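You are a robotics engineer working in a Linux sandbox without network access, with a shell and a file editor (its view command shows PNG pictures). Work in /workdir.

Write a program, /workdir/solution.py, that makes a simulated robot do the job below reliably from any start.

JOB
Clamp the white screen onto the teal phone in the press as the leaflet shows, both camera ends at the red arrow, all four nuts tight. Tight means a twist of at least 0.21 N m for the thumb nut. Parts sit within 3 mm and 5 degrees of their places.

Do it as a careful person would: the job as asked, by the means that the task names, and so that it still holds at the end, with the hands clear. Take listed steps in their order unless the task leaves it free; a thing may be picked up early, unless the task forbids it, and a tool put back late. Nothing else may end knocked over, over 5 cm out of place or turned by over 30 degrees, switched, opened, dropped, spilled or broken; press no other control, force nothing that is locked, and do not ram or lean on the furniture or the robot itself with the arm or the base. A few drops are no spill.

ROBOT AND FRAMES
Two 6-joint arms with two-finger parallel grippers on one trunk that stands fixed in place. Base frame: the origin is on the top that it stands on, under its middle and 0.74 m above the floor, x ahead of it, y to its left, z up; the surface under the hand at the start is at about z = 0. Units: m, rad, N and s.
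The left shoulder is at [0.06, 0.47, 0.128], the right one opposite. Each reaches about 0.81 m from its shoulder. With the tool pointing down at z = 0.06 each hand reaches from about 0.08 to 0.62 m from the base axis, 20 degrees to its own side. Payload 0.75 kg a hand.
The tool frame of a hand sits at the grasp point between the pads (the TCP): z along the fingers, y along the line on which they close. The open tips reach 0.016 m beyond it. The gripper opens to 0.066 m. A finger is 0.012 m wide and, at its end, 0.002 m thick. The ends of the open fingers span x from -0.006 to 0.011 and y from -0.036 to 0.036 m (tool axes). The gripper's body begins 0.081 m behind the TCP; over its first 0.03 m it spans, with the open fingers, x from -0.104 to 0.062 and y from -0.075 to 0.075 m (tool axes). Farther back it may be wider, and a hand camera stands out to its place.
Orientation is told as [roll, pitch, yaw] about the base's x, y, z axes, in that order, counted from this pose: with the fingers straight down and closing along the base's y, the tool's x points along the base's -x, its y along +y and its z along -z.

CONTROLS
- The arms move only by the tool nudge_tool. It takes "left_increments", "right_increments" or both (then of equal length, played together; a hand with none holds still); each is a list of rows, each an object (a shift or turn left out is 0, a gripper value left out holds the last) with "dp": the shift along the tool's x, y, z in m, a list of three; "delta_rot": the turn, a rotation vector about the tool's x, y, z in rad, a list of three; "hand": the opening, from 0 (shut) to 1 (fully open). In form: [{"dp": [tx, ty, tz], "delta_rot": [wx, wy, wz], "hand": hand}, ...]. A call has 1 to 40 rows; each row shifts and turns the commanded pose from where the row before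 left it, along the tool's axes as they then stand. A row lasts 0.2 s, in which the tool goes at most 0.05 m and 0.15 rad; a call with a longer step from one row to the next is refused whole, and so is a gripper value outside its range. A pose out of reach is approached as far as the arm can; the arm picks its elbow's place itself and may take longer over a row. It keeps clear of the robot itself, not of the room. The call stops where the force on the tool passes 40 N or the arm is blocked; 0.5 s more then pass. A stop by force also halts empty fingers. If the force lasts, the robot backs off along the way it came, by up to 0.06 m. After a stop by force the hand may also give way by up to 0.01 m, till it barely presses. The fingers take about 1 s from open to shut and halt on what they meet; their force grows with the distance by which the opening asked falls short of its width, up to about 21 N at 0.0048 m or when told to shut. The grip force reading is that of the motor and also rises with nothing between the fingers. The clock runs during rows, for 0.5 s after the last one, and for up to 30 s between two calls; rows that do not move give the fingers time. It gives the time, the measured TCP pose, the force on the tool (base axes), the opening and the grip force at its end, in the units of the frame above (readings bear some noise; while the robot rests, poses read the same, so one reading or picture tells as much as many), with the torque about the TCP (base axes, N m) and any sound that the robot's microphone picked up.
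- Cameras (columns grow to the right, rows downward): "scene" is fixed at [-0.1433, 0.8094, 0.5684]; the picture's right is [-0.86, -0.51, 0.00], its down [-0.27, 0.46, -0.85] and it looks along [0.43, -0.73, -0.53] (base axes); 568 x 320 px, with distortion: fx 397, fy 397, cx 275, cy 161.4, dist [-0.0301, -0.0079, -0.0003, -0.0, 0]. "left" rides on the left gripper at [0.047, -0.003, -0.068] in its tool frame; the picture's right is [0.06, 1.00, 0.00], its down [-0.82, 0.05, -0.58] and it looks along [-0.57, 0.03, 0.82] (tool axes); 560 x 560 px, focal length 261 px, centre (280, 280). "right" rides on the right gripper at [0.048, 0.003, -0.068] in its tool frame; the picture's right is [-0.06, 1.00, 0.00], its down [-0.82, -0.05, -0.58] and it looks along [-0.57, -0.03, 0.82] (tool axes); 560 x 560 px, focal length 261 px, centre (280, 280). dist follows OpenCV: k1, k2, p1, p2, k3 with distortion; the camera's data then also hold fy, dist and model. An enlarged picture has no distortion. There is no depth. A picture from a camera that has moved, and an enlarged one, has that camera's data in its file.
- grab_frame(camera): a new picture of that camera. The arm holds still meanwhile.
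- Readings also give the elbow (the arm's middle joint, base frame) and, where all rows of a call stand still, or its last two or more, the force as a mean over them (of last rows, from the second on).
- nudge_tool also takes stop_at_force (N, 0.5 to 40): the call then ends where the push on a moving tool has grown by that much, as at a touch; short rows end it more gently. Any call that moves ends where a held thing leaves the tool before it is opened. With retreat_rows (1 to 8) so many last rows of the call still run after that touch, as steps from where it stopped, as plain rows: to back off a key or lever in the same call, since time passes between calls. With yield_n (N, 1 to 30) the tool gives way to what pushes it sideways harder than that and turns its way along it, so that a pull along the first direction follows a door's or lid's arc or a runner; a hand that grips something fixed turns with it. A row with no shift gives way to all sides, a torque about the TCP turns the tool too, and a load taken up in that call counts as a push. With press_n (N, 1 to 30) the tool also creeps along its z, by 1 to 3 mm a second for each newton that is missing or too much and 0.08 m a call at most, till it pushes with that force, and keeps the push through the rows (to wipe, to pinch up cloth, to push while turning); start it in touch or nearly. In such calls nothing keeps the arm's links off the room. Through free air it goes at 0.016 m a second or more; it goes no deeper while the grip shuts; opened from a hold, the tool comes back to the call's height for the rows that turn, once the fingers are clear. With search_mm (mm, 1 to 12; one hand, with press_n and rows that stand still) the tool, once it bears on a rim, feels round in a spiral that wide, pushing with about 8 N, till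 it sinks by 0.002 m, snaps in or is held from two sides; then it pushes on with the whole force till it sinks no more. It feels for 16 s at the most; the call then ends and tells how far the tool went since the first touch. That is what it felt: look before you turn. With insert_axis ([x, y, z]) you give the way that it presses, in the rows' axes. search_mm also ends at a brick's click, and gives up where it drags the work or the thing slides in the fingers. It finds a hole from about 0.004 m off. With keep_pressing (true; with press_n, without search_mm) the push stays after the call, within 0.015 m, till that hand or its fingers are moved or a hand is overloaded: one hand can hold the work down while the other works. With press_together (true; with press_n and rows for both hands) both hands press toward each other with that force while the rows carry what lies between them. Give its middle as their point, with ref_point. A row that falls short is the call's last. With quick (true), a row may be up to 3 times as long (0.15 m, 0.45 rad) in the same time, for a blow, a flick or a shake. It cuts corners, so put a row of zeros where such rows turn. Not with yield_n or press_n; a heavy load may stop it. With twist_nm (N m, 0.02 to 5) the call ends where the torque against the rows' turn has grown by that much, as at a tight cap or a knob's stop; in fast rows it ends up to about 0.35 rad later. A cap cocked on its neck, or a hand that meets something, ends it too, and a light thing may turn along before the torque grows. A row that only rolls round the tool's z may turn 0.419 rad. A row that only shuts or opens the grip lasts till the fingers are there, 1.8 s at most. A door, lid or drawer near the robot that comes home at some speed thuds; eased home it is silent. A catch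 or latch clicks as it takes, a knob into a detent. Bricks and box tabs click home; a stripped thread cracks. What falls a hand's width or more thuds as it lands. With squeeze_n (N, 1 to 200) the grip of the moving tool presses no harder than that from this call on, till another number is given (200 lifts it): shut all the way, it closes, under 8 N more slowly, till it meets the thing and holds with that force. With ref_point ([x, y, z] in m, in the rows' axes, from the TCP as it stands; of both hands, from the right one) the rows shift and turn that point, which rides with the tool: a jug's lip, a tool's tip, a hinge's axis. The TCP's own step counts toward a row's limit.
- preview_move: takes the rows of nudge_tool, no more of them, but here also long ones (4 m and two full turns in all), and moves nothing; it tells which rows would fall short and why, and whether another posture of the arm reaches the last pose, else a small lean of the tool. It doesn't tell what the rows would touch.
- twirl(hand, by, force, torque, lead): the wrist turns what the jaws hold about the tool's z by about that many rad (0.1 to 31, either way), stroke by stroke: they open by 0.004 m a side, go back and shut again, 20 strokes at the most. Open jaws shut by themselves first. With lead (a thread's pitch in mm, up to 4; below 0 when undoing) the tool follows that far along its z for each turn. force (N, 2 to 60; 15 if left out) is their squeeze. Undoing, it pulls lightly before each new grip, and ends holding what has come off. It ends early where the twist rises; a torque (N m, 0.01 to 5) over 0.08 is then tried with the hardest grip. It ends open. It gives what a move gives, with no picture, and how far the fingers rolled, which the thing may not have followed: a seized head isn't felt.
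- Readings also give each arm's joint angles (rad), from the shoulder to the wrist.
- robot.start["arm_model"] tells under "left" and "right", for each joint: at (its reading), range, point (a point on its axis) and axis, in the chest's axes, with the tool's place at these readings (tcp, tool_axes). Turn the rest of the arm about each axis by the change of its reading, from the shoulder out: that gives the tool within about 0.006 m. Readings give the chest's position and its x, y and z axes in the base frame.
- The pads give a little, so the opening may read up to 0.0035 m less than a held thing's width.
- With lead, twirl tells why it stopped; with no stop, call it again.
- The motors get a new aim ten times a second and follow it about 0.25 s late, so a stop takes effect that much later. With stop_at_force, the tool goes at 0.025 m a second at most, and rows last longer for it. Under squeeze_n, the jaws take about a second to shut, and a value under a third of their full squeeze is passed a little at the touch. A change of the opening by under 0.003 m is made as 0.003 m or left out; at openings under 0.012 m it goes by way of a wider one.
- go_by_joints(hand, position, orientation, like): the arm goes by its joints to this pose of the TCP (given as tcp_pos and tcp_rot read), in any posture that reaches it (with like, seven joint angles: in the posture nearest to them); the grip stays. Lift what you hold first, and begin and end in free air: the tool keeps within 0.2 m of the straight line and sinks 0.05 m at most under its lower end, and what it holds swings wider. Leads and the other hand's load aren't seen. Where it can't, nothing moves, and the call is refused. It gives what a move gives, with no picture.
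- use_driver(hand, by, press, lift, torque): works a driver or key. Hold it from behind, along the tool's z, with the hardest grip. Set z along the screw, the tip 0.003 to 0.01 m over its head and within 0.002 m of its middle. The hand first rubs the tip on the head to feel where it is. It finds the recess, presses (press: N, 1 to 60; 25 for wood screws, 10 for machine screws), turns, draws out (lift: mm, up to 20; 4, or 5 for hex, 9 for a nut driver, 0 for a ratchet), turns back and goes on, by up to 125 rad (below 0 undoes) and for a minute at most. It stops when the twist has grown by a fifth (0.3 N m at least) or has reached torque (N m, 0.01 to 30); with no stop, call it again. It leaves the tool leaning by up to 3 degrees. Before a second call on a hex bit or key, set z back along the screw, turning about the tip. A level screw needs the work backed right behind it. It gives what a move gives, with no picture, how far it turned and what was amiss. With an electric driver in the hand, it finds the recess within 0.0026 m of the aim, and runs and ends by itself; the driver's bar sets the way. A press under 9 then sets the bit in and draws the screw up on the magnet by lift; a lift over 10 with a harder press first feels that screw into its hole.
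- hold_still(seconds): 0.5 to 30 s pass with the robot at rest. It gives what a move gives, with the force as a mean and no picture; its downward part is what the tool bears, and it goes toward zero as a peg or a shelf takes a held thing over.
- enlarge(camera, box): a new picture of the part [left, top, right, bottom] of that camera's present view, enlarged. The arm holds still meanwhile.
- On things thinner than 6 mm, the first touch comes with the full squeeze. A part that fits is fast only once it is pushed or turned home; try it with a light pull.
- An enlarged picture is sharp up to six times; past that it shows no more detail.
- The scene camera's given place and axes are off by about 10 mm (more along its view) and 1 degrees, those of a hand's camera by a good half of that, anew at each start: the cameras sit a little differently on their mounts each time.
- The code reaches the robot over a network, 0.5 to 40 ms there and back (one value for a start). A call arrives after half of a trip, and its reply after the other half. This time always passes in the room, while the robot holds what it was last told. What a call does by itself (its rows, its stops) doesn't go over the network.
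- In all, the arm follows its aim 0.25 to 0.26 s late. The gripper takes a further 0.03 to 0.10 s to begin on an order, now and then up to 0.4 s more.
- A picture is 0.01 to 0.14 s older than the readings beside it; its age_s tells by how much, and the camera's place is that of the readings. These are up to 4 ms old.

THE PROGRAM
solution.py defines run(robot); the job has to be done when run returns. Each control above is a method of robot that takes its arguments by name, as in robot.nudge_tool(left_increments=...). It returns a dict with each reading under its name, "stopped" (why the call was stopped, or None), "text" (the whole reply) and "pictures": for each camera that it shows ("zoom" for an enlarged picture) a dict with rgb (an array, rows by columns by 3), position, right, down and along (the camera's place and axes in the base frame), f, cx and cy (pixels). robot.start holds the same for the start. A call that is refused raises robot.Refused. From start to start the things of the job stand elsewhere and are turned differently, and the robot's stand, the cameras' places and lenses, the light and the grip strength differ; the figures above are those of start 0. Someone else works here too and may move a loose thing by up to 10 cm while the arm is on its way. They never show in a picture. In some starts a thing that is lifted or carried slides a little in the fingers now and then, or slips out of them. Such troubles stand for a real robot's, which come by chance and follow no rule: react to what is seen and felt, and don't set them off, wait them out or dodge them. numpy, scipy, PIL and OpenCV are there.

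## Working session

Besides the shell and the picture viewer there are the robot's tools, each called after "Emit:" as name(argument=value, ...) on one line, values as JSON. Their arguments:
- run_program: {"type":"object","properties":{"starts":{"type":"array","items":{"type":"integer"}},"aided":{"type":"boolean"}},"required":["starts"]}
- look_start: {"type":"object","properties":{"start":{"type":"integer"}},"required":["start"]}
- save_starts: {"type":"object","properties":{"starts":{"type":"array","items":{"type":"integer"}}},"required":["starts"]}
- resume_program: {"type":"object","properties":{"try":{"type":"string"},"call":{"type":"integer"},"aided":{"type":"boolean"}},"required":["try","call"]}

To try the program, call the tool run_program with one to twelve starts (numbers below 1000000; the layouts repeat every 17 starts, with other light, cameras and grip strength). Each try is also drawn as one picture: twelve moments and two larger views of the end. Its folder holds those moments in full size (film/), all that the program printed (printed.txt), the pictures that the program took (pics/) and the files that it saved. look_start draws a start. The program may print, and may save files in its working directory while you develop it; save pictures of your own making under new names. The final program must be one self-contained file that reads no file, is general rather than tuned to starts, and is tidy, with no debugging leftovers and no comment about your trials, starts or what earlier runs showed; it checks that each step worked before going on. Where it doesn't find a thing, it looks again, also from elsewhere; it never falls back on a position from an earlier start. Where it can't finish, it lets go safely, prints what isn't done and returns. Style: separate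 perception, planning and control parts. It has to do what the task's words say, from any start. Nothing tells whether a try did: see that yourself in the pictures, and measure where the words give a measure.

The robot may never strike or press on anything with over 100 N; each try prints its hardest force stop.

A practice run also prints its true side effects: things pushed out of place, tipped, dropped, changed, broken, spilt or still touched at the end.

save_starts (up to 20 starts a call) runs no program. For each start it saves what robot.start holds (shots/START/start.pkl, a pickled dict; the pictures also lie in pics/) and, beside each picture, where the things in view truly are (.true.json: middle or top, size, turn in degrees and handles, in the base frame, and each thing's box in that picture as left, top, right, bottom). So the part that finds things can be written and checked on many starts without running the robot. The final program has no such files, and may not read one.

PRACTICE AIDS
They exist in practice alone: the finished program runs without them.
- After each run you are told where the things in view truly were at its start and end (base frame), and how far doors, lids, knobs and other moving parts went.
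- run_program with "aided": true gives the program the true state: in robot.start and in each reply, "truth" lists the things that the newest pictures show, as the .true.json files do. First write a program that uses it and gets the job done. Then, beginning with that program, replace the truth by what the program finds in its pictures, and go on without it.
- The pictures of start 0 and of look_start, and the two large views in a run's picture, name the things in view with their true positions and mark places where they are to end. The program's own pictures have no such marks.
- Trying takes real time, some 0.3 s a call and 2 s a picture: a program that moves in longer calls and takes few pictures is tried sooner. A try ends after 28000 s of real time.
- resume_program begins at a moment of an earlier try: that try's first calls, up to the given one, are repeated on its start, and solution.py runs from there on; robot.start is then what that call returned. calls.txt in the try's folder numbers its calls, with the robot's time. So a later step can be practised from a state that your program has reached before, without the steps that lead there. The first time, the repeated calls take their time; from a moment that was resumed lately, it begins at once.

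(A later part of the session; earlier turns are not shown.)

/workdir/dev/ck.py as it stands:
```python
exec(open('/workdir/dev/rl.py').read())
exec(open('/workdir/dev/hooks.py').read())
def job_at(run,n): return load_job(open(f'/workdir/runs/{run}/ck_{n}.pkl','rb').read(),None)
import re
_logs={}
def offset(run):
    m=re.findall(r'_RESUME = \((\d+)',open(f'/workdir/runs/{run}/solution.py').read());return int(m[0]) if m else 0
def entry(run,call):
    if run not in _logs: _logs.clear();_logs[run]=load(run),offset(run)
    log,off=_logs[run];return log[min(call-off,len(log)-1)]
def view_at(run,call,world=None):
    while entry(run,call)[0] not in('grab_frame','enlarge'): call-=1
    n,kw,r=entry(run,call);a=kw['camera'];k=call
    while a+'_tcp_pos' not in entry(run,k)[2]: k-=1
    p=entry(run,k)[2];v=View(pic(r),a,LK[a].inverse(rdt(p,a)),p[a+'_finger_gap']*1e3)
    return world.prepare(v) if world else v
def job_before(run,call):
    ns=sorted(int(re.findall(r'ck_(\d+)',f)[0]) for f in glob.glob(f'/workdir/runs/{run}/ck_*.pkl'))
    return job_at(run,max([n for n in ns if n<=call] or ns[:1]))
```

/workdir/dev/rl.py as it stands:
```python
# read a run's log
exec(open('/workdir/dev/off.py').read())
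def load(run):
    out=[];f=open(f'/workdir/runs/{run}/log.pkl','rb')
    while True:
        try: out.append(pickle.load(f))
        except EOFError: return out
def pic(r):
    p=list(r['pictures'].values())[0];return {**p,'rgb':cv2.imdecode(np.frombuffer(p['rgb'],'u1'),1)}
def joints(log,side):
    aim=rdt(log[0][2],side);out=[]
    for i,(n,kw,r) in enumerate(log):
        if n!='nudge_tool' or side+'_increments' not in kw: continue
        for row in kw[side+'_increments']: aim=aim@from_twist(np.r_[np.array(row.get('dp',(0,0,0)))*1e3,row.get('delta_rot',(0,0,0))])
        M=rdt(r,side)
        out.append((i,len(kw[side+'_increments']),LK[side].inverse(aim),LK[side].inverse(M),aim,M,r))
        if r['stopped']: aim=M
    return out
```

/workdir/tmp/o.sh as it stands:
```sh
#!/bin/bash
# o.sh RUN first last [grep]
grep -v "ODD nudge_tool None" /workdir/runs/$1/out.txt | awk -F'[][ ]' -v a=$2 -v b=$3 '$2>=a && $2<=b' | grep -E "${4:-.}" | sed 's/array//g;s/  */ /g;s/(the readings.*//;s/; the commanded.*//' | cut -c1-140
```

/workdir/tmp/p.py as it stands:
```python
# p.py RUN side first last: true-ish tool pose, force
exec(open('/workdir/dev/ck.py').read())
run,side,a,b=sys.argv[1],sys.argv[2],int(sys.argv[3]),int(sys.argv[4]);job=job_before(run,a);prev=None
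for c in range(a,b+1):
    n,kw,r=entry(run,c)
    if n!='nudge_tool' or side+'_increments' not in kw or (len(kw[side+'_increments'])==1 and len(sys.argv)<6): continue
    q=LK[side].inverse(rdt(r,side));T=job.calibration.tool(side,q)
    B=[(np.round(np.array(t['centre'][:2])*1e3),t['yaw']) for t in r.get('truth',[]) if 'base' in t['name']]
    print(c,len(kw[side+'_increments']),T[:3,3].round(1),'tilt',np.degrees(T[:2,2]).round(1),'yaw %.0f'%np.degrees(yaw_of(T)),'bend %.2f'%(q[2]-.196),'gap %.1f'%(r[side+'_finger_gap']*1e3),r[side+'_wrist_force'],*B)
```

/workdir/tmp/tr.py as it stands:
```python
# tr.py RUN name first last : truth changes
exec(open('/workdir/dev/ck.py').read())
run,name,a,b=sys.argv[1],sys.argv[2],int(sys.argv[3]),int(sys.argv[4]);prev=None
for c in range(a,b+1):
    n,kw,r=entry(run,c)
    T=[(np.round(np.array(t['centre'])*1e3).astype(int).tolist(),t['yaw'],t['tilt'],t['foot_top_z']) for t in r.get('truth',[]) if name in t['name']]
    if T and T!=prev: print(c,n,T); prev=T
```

```bash
cd /workdir && tmp/o.sh 027_start16 809 945 | grep -v "\] twist" | cut -c1-130; tmp/o.sh 027_start16 1065 1146 | cut -c1-130;  python tmp/p.py 027_start16 left 1100 1146 | cut -c1-130
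```

```text
[809 1059s] check press [ 1.31 0.55 0. 0. 0. -0.04] [(([354., -4., 28.]), 5.0, 0, [0.0, 0.056])]
[809 1059s] checkpoint
[809 1059s] PLAN thumb nut right cost 0.63 tilt 0 seat [444.57 -48.62]
[818 1072s] take thumb nut at [ 225.6 -124.6 -0.56] err [ 0.51 -0.12 0.98 0.03 -0.32 0.06]
[822 1076s] hold [-1.57 0.02 -0.6 0.36 -0.37 -8.08] gap 25.1 
[825 1084s] hold [-0.07 0.06 0.11 -0.21 -0.05 -0.04] gap 25.1 
[827 1085s] press [ 0.08 -0.35 -0.23 0.06 0.14 0.06]
[830 1087s] stud [-3.41 -1.02 1.28 -0.06 -0.14 -0.06]
[832 1088s] hold [ 1.09 0.07 0.32 -1.05 6.17 2.46] gap 25.1 
[832 1088s] ready [-13.34 -2.59 13.09 0.59 -5.88 -2.29] room 4.93
[832 1088s] TROUBLE a pose is out of the right arm's reach
[836 1093s] hold [ 0.02 -0.01 -0.01 0.03 0.05 0.03] gap 25.1 
[841 1101s] PLAN thumb nut right cost 0.64 tilt 0 seat [445.04 -48.9 ]
[850 1116s] take thumb nut at [ 323.62 -178.11 -0.61] err [ 0.22 0.56 0.18 0.11 -0.27 0.21]
[854 1120s] hold [-0.46 -0.12 -0. 0.43 -0.13 10.03] gap 25.4 
[857 1127s] hold [-0.07 0.04 0.03 -0.17 -0.13 -0.17] gap 25.4 
[859 1128s] press [ 0.08 -0.3 -0.07 0.05 0.12 0. ]
[860 1129s] ODD nudge_tool stopped in row 3 (right hand): the force on the tool passed its limit at 40 N 
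[860 1129s] TROUBLE stopped in row 3 (right hand): the force on the tool passed its limit at 40 N 
[864 1135s] hold [ 0.31 -0.07 0.22 0.65 0.64 -1.69] gap 25.1 
[869 1143s] PLAN thumb nut right cost 0.64 tilt 0 seat [445.17 -49.03]
[877 1158s] take thumb nut at [ 323.63 -180.21 -0.7 ] err [ 0.92 0.01 1.4 -0.15 0.08 -0.13]
[881 1162s] hold [-0.39 -0.03 -0.46 0.19 -0.08 0.11] gap 27.0 
[884 1170s] hold [-0.05 0.01 0.04 -0. -0.06 -0.03] gap 27.0 
[886 1171s] press [-0.5 -1.18 -0.11 -0.2 0.16 -0.42]
[889 1173s] stud [-3.36 -0.98 1.46 0.2 -0.16 0.42]
[891 1174s] hold [ 1.85 0.09 -0.63 0.02 8.74 7.04] gap 25.1 
[891 1174s] ready [-12.49 -4.23 12.7 2.15 -8.13 -7.42] room 5.02
[891 1174s] TROUBLE a pose is out of the right arm's reach
[895 1179s] hold [ 0. -0.04 0.04 0.19 0.08 0.24] gap 25.1 
[900 1187s] PLAN thumb nut right cost 0.62 tilt 0 seat [444.92 -49.5 ]
[908 1201s] take thumb nut at [ 276.23 -266.27 -1.16] err [-0.35 0.1 0.82 -0.06 -0.38 -0.02]
[910 1205s] ODD nudge_tool stopped in row 6 (right hand): the held thing left the tool
[910 1205s] TROUBLE stopped in row 6 (right hand): the held thing left the tool
[912 1208s] PLAN thumb nut right cost 0.63 tilt 0 seat [444.92 -49.5 ]
[920 1217s] take thumb nut at [ 320.04 -177.91 -0.93] err [ 0.48 -0.69 -0.63 -0.18 -0.27 -0.19]
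[924 1221s] hold [-1.62 0.04 -0.59 0.31 -0.06 -8.25] gap 25.1 
[927 1227s] hold [-0.08 0.04 0.04 -0.14 -0.16 -0.09] gap 25.1 
[929 1228s] press [ 0.23 -0.42 -0.1 -0.05 0.06 -0.23]
[932 1230s] stud [-4.11 -1.37 1.64 0.05 -0.06 0.23]
[934 1231s] hold [ 0.09 -0.01 -0.17 0.05 0.11 -0.07] gap 25.1 
[934 1231s] ready [-11.78 -2.35 9.28 -0.26 0.32 0.01] room 4.35
[938 1236s] above [-0.05 -0.78 11.79 0.07 -0.36 -0.12]
[939 1238s] down [ 0.25 -0.47 9.79 0.1 -0.45 0.08]
[943 1243s] hold [ 0.74 -0.04 2.1 0.03 1.05 0.47] gap 25.1 SLID
[943 1243s] started 5.77 [(([265., 35., 57.]), 172.0, 0, [0.049, 0.064])]
[1065 1384s] check press [-0.45 -0.34 0. 0. 0. -0.85] [(([354., -5., 28.]), 4.0, 0, [0.0, 0.056])]
[1065 1384s] checkpoint
[1065 1384s] PLAN thumb nut left cost 0.81 tilt 0 seat [439.14 40.63]
[1069 1394s] PLAN thumb nut right cost 0.81 tilt 0 table [200. 0.]
[1073 1406s] PLAN thumb nut right cost 0.81 tilt 0 table [200. 0.]
[1081 1418s] take thumb nut at [ 257.76 -307.91 -6.57] err [ 0.39 0.23 1.33 0.08 -0.4 0.13]
[1085 1422s] hold [-0.87 -0. 0.24 0.06 -0.27 -7.26] gap 25.1 
[1088 1426s] hold [ 0.02 -0.02 -0.01 0.13 0.04 -0.14] gap 25.1 
[1093 1433s] checkpoint
[1093 1433s] PLAN thumb nut left cost 0.81 tilt 0 seat [439.14 40.63]
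[1103 1451s] take thumb nut at [203.46 -1.96 -4.94] err [0.12 1.31 1.36 0.4 0.09 0.22]
[1107 1455s] hold [-0.5 0.19 0.01 -0.19 0.18 4.46] gap 25.1 
[1110 1464s] hold [ 0.41 -0.06 0.73 0.09 2.26 1.36] gap 25.1 
[1112 1465s] press [-0.91 -0.28 0.44 -0.02 0.51 0.11]
[1115 1467s] stud [-0.4 0.72 -0.24 0.02 -0.51 -0.11]
[1117 1468s] hold [ 0.01 -0.02 0. 0.03 0.02 0.15] gap 25.1 
[1117 1468s] ready [-3.39 13.31 15.69 -0.2 0.63 -0.11] room 6.17
[1119 1470s] above [-0.77 -0.44 10.73 0.16 0.22 -0.07]
[1120 1472s] down [0.63 0.23 0.55 0.04 0.19 0.12]
[1124 1477s] hold [ 0.52 -0.06 1.03 0.1 2.88 0.65] gap 25.1 
[1124 1477s] started 2.94 [(([265., 35., 57.]), 172.0, 0, [0.049, 0.064])]
[1132 1486s] TROUBLE the nut is not to be seen on its stud
[1139 1498s] check press [-0.13 -0. 0. 0. 0. -0.11] [(([354., -5., 28.]), 4.0, 0, [0.0, 0.056])]
[1145 1506s] check press [ 0.13 -0.17 0. 0. 0. 0.12] [(([354., -5., 28.]), 4.0, 0, [0.0, 0.056])]
[1145 1506s] TROUBLE a nut is missing from its stud
1101 2 [203.6   0.4  33.1] tilt [0.1 1.2] yaw 104 bend 1.18 gap 40.8 [0.8, -2.7, 4.4] (array([354.,  -5.]), 4.0)
1102 2 [203.5  -1.2  29.1] tilt [-0.   0.2] yaw 105 bend 1.19 gap 40.8 [5.0, -15.5, -0.8] (array([354.,  -5.]), 4.0)
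1103 4 [203.6  -0.6  16. ] tilt [-0.1  0.4] yaw 105 bend 1.20 gap 40.5 [0.7, -3.2, 16.4] (array([354.,  -5.]), 4.0)
1104 2 [205.8  -0.9  16.1] tilt [0.  0.1] yaw 105 bend 1.20 gap 25.4 [1.6, -2.4, 15.0] (array([354.,  -5.]), 4.0)
1105 7 [205.2  -0.9  82.9] tilt [0. 0.] yaw 105 bend 1.11 gap 25.1 [0.6, 0.4, -7.4] (array([354.,  -5.]), 4.0)
1108 36 [437.6  39.7  88.9] tilt [-1. -0.] yaw -76 bend 0.35 gap 25.1 [-15.1, 17.4, -3.8] (array([354.,  -5.]), 4.0)
1113 3 [434.2  52.2  86. ] tilt [-1.2  1.8] yaw -75 bend 0.46 gap 25.1 [19.9, -21.9, 2.5] (array([354.,  -5.]), 4.0)
1118 3 [438.7  38.7  89.8] tilt [-0.3  1.9] yaw -75 bend 0.23 gap 25.1 [-13.5, 16.5, -3.7] (array([354.,  -5.]), 4.0)
1119 4 [436.8  38.6  81.5] tilt [-0.7  2.1] yaw -75 bend 0.28 gap 25.1 [19.8, -21.5, 1.4] (array([354.,  -5.]), 4.0)
1120 4 [438.2  39.3  71.4] tilt [-0.7  2. ] yaw -74 bend 0.33 gap 25.1 [20.4, -22.2, 1.9] (array([354.,  -5.]), 4.0)
1121 15 [438.2  39.8  71.5] tilt [-0.4  1.9] yaw -17 bend 0.36 gap 25.1 [-1.1, 0.6, -5.9] (array([354.,  -5.]), 4.0)
1122 3 [438.6  39.6  74.6] tilt [-0.3  2. ] yaw -17 bend 0.33 gap 25.1 [-18.6, 20.3, -4.1] (array([354.,  -5.]), 4.0)
1125 2 [438.6  39.1  74.9] tilt [-0.3  1.9] yaw -17 bend 0.33 gap 25.1 [0.3, -0.2, -1.3] (array([354.,  -5.]), 4.0)
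1126 2 [438.8  39.   75.1] tilt [-0.3  1.9] yaw -17 bend 0.33 gap 34.0 [-9.2, 9.3, -4.1] (array([354.,  -5.]), 4.0)
1127 2 [438.9  38.5  78.1] tilt [-0.2  1.7] yaw -17 bend 0.31 gap 40.2 [-15.1, 15.9, -4.2] (array([354.,  -5.]), 4.0)
1128 15 [439.   38.5  76.5] tilt [-0.1  1.7] yaw -77 bend 0.33 gap 40.2 [2.8, -2.3, 1.6] (array([354.,  -5.]), 4.0)
1133 2 [439.   38.6  74.5] tilt [-0.1  1.8] yaw -77 bend 0.33 gap 48.1 [3.5, -4.7, 0.9] (array([354.,  -5.]), 4.0)
1134 21 [438.   40.4 103. ] tilt [ 0.  -0.4] yaw -176 bend 0.33 gap 45.1 [9.0, -9.7, -1.8] (array([354.,  -5.]), 4.0)
1137 12 [340.3  31.4 170.8] tilt [0.1 0.6] yaw 121 bend 0.64 gap 65.9 [15.1, -20.4, 5.3] (array([354.,  -5.]), 4.0)
1140 12 [437.6  38.4 100.8] tilt [-0.3 -0.3] yaw -176 bend 0.30 gap 45.9 [-17.3, 17.6, -3.7] (array([354.,  -5.]), 4.0)
1143 12 [343.4  28.4 170.9] tilt [ 0.5 -0.3] yaw 122 bend 0.63 gap 65.9 [14.5, -20.5, 5.5] (array([354.,  -5.]), 4.0)
1146 2 [343.1  28.5 171.2] tilt [ 0.5 -0.3] yaw 121 bend 0.63 gap 65.9 [12.7, -17.8, 5.4] (array([354.,  -5.]), 4.0)
```

```bash
cd /workdir && tmp/o.sh 027_start13 953 1024 | cut -c1-130;  python tmp/p.py 027_start13 right 964 1024 | cut -c1-130
```

```text
[953 1181s] check press [-0.41 -1.08 0. 0. 0. -1.08] [(([412., -44., 28.]), 111.0, 0, [0.0, 0.056])]
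[953 1181s] checkpoint
[953 1181s] PLAN thumb nut right cost 0.38 tilt 0 seat [337.57 17.45]
[961 1191s] take thumb nut at [ 328.26 -119.41 -0.52] err [ 1.1 -0.01 0.41 0.25 -0.34 0.11]
[965 1195s] hold [-0.93 0.09 -0.9 -0.27 -0.2 -0.27] gap 27.0 
[968 1203s] hold [-0.01 0. 0. -0.07 -0.01 0.1 ] gap 27.0 
[970 1204s] press [-0.2 -0.41 0.25 -0.05 0. 0.11]
[971 1205s] ODD nudge_tool stopped in row 3 (right hand): the force on the tool passed its limit at 40 N 
[971 1205s] TROUBLE stopped in row 3 (right hand): the force on the tool passed its limit at 40 N 
[972 1207s] ODD nudge_tool stopped in row 5 (right hand): the force on the tool passed its limit at 40 N 
[974 1209s] PLAN thumb nut right cost 0.35 tilt 0 seat [337.21 16.63]
[982 1223s] take thumb nut at [ 340.18 -295.81 -0.61] err [ 1.56 -0.33 0.09 -0.06 -0.05 0.08]
[986 1227s] hold [ 0.06 0.06 -0.16 -0.26 0.05 0.1 ] gap 27.0 
[989 1234s] hold [ 0.04 -0. -0.07 0.08 0.12 0.06] gap 27.0 
[991 1235s] press False
[994 1237s] stud False
[996 1238s] hold [ 0.08 -0. -0.09 0.05 0.11 0.04] gap 27.0 
[996 1238s] ready [-10.69 -7.67 22. 0.44 -0.49 0.02] room 3.88
[1002 1245s] above [ 0.26 0.59 18.12 0.42 -0.11 -0.36]
[1003 1247s] down [ 1.56 1.6 17.94 1.53 -0.97 -0.09]
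[1009 1253s] TROUBLE the thumb nut is not as it should be in the fingers
[1018 1273s] check press [-1.27 0.66 0. 0. 0. 1.32] [(([410., -46., 28.]), 112.0, 0, [0.0, 0.056])]
[1024 1281s] check press [-0.06 -0.08 0. 0. 0. -0.02] [(([410., -46., 28.]), 112.0, 0, [0.0, 0.056])]
[1024 1281s] TROUBLE a nut is missing from its stud
966 33 [338.6  17.6  89.8] tilt [-0.4 -0.5] yaw 31 bend 0.48 gap 27.0 [-10.9, -21.0, -4.2] (array([412., -44.]), 111.0)
971 3 [334.4  15.7  76. ] tilt [-0.7 -0.9] yaw 31 bend 0.55 gap 25.2 [-11.7, -22.1, -9.1] (array([412., -44.]), 111.0)
972 5 [332.2  13.3  76.4] tilt [-2.8 -3.8] yaw 31 bend 0.43 gap 25.2 [9.3, 18.7, 9.6] (array([410., -46.]), 112.0)
973 2 [332.7  13.3  81. ] tilt [-2.6 -3.7] yaw 31 bend 0.42 gap 33.3 [-10.5, -18.6, -4.1] (array([410., -46.]), 112.0)
974 4 [333.   13.5 108.3] tilt [-2.8 -3.9] yaw 31 bend 0.24 gap 33.3 [-11.8, -19.8, -3.9] (array([410., -46.]), 112.0)
975 28 [ 341.  -294.8   93.4] tilt [-0.2  0.4] yaw -136 bend 1.82 gap 66.0 [10.3, 8.1, -0.5] (array([410., -46.]), 112.0)
978 6 [ 339.5 -294.3   42.3] tilt [-0.1  0.5] yaw -138 bend 1.91 gap 66.0 [2.3, 0.1, 5.3] (array([410., -46.]), 112.0)
981 2 [ 339.4 -294.3   41.4] tilt [0.  0.4] yaw -138 bend 1.91 gap 41.1 [1.0, 0.6, 4.7] (array([410., -46.]), 112.0)
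982 5 [ 341.7 -296.2   19.2] tilt [ 0.  -0.1] yaw -137 bend 1.93 gap 41.1 [-0.4, 0.9, 5.2] (array([410., -46.]), 112.0)
983 2 [ 342.2 -296.4   18.8] tilt [ 0.2 -0.1] yaw -137 bend 1.93 gap 27.0 [2.0, 0.8, 8.1] (array([410., -46.]), 112.0)
984 7 [ 342.5 -297.4   90.9] tilt [ 0.2 -0.1] yaw -137 bend 1.83 gap 27.0 [0.5, 1.0, -8.6] (array([410., -46.]), 112.0)
987 28 [338.5  13.2  90.4] tilt [ 0.1 -0.3] yaw 30 bend 0.54 gap 27.0 [-8.7, -20.3, -0.9] (array([410., -46.]), 112.0)
992 3 [326.    8.6  90.4] tilt [0.1 0.5] yaw 31 bend 0.68 gap 27.0 [14.2, 19.6, 4.4] (array([410., -46.]), 112.0)
997 3 [331.9  18.1  89.9] tilt [-0.6  0.3] yaw 32 bend 0.54 gap 27.0 [-12.7, -20.1, 2.2] (array([410., -46.]), 112.0)
998 4 [333.8  18.9  86.7] tilt [-0.   0.8] yaw 31 bend 0.56 gap 27.0 [1.4, 8.4, 17.6] (array([410., -46.]), 112.0)
999 2 [334.   18.7  86.7] tilt [-0.3  0.4] yaw 32 bend 0.54 gap 27.0 [-12.1, -15.1, 1.9] (array([410., -46.]), 112.0)
1000 4 [334.1  18.6  86.6] tilt [-0.2  0.7] yaw 31 bend 0.56 gap 27.0 [-6.2, -2.5, 12.6] (array([410., -46.]), 112.0)
1001 2 [336.5  16.7  86.7] tilt [-0.3  0.2] yaw 31 bend 0.54 gap 27.0 [-12.9, -15.3, 3.3] (array([410., -46.]), 112.0)
1002 3 [336.6  16.7  86.5] tilt [-0.2  0.5] yaw 31 bend 0.55 gap 27.0 [4.5, 11.7, 22.3] (array([410., -46.]), 112.0)
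1003 7 [337.9  17.7  86.3] tilt [0.6 1.6] yaw 31 bend 0.59 gap 27.0 [-9.6, -11.4, 22.3] (array([410., -46.]), 112.0)
1004 15 [349.5   1.3  65.5] tilt [-0.3 -2.3] yaw 92 bend 0.60 gap 23.9 [-4.2, -18.5, 15.1] (array([410., -46.]), 112.0)
1005 3 [348.7   1.1  69.3] tilt [-0.7 -2.5] yaw 90 bend 0.58 gap 23.9 [-6.1, -19.3, -8.2] (array([410., -46.]), 112.0)
1010 2 [343.1   7.4  75. ] tilt [-0.8 -1.7] yaw 90 bend 0.56 gap 31.7 [-6.1, -12.4, -5.2] (array([410., -46.]), 112.0)
1011 6 [340.2   8.7 119. ] tilt [-1.3 -2.5] yaw 90 bend 0.32 gap 31.7 [-11.6, -20.8, -5.6] (array([410., -46.]), 112.0)
1012 31 [ 305.4 -497.1  218.5] tilt [-1.3  0.1] yaw 175 bend 1.77 gap 31.7 [9.4, -0.5, 3.7] (array([410., -46.]), 112.0)
```

```bash
cd /workdir && cat tmp/v.py; python tmp/v.py 027_start16 4 400 1078 1085 1100 1115 1124 1130 1132 1142 && python tmp/tr.py 027_start16 nut 905 1146 | cut -c1-330
```

```text
# v.py RUN ncols size idx...   (idx = call number as in out.txt; shows the last picture at or before it)
exec(open('/workdir/dev/rl.py').read())
import re
run=sys.argv[1];log=load(run);off=int(re.findall(r'\[(\d+) ',open(f'/workdir/runs/{run}/out.txt').readline())[0]) if '_RESUME = (' in open(f'/workdir/runs/{run}/solution.py').read() else 0
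if off: off=int(re.findall(r'_RESUME = \((\d+)',open(f'/workdir/runs/{run}/solution.py').read())[0])
S=int(sys.argv[3]);ims=[]
for a in sys.argv[4:]:
    i=min(int(a)-off,len(log)-1)
    while not log[i][2]['pictures']: i-=1
    im=cv2.resize(np.ascontiguousarray(pic(log[i][2])['rgb'][::-1,::-1]),(S,S),interpolation=cv2.INTER_AREA);im=(255*(im/255)**.8).astype('u1')
    cv2.putText(im,str(i+off),(5,25),0,0.8,(255,0,0),2);ims.append(im)
montage(ims,int(sys.argv[2]))
905 nudge_tool [([265, 35, 57], 172.0, 0, [0.049, 0.064])]
937 nudge_tool [([265, 35, 57], 171.0, 0, [0.049, 0.064])]
938 nudge_tool [([265, 35, 57], 172.0, 0, [0.049, 0.064])]
```

View /workdir/tmp/a.png

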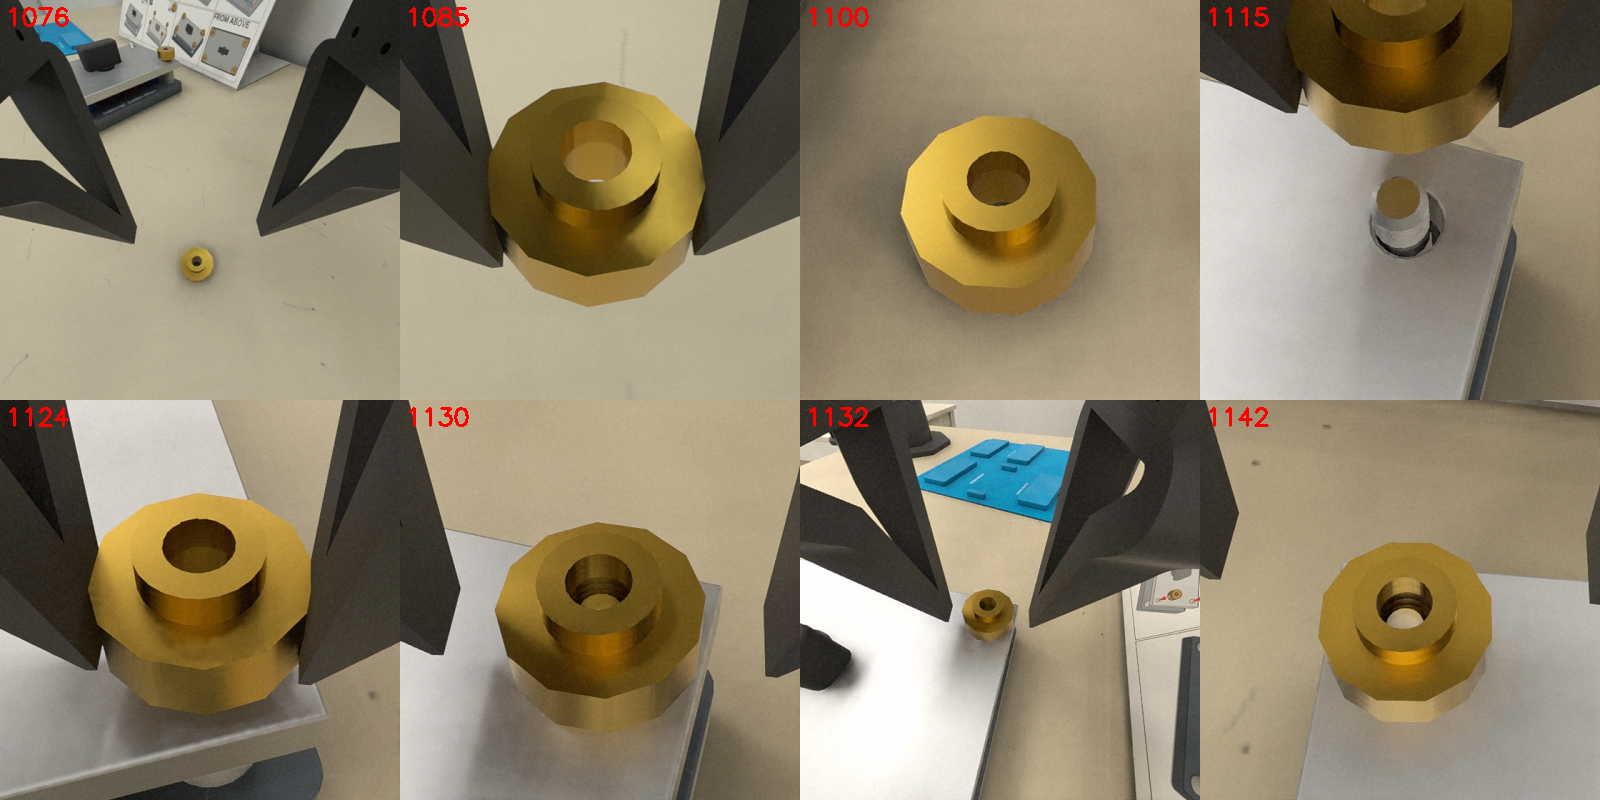

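```bash
cd /workdir; wc -l src/*.py; cat build.sh; cat dev/ed.py; ls runs | tail -20
```

```text
   160 src/a_geometry.py
   388 src/b_things.py
   400 src/c_perception.py
   250 src/d_world.py
   390 src/e_planning.py
   168 src/f_control.py
   586 src/g_job.py
  2342 total
#!/bin/bash
# ./build.sh            dev build      ./build.sh extra.py [ck file]   dev build with an experiment / resume
cd /workdir
cat src/*.py dev/hooks.py > solution.py
[ -n "$1" ] && [ "$1" != - ] && cat "$1" >> solution.py
[ -n "$2" ] && python - "$2" >> solution.py <<'P'
import sys,zlib,base64,re
print('_RESUME = (%s, %r)'%(re.findall(r'ck_(\d+)',sys.argv[1])[0],base64.b64encode(zlib.compress(open(sys.argv[1],'rb').read()))))
P
python -c "exec(open('solution.py').read())" && echo built
def sub(path, old, new, n=1):
    s=open(path).read(); assert s.count(old)>=1,(path,old); open(path,'w').write(s.replace(old,new,n))
def between(path,a,b,new):
    s=open(path).read(); i=s.index(a); j=s.index(b,i); open(path,'w').write(s[:i]+new+s[j:])
A,B,P,W,L,C,J=['/workdir/src/'+n+'.py' for n in ('a_geometry','b_things','c_perception','d_world','e_planning','f_control','g_job')]
023_start0
023_start10
023_start11
023_start12
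023_start13
023_start16
023_start2
023_start3
023_start4
023_start6
023_start8
023_start9
024_start16
025_start16
026_start16
027_start0
027_start12
027_start13
027_start16
027_start4
```

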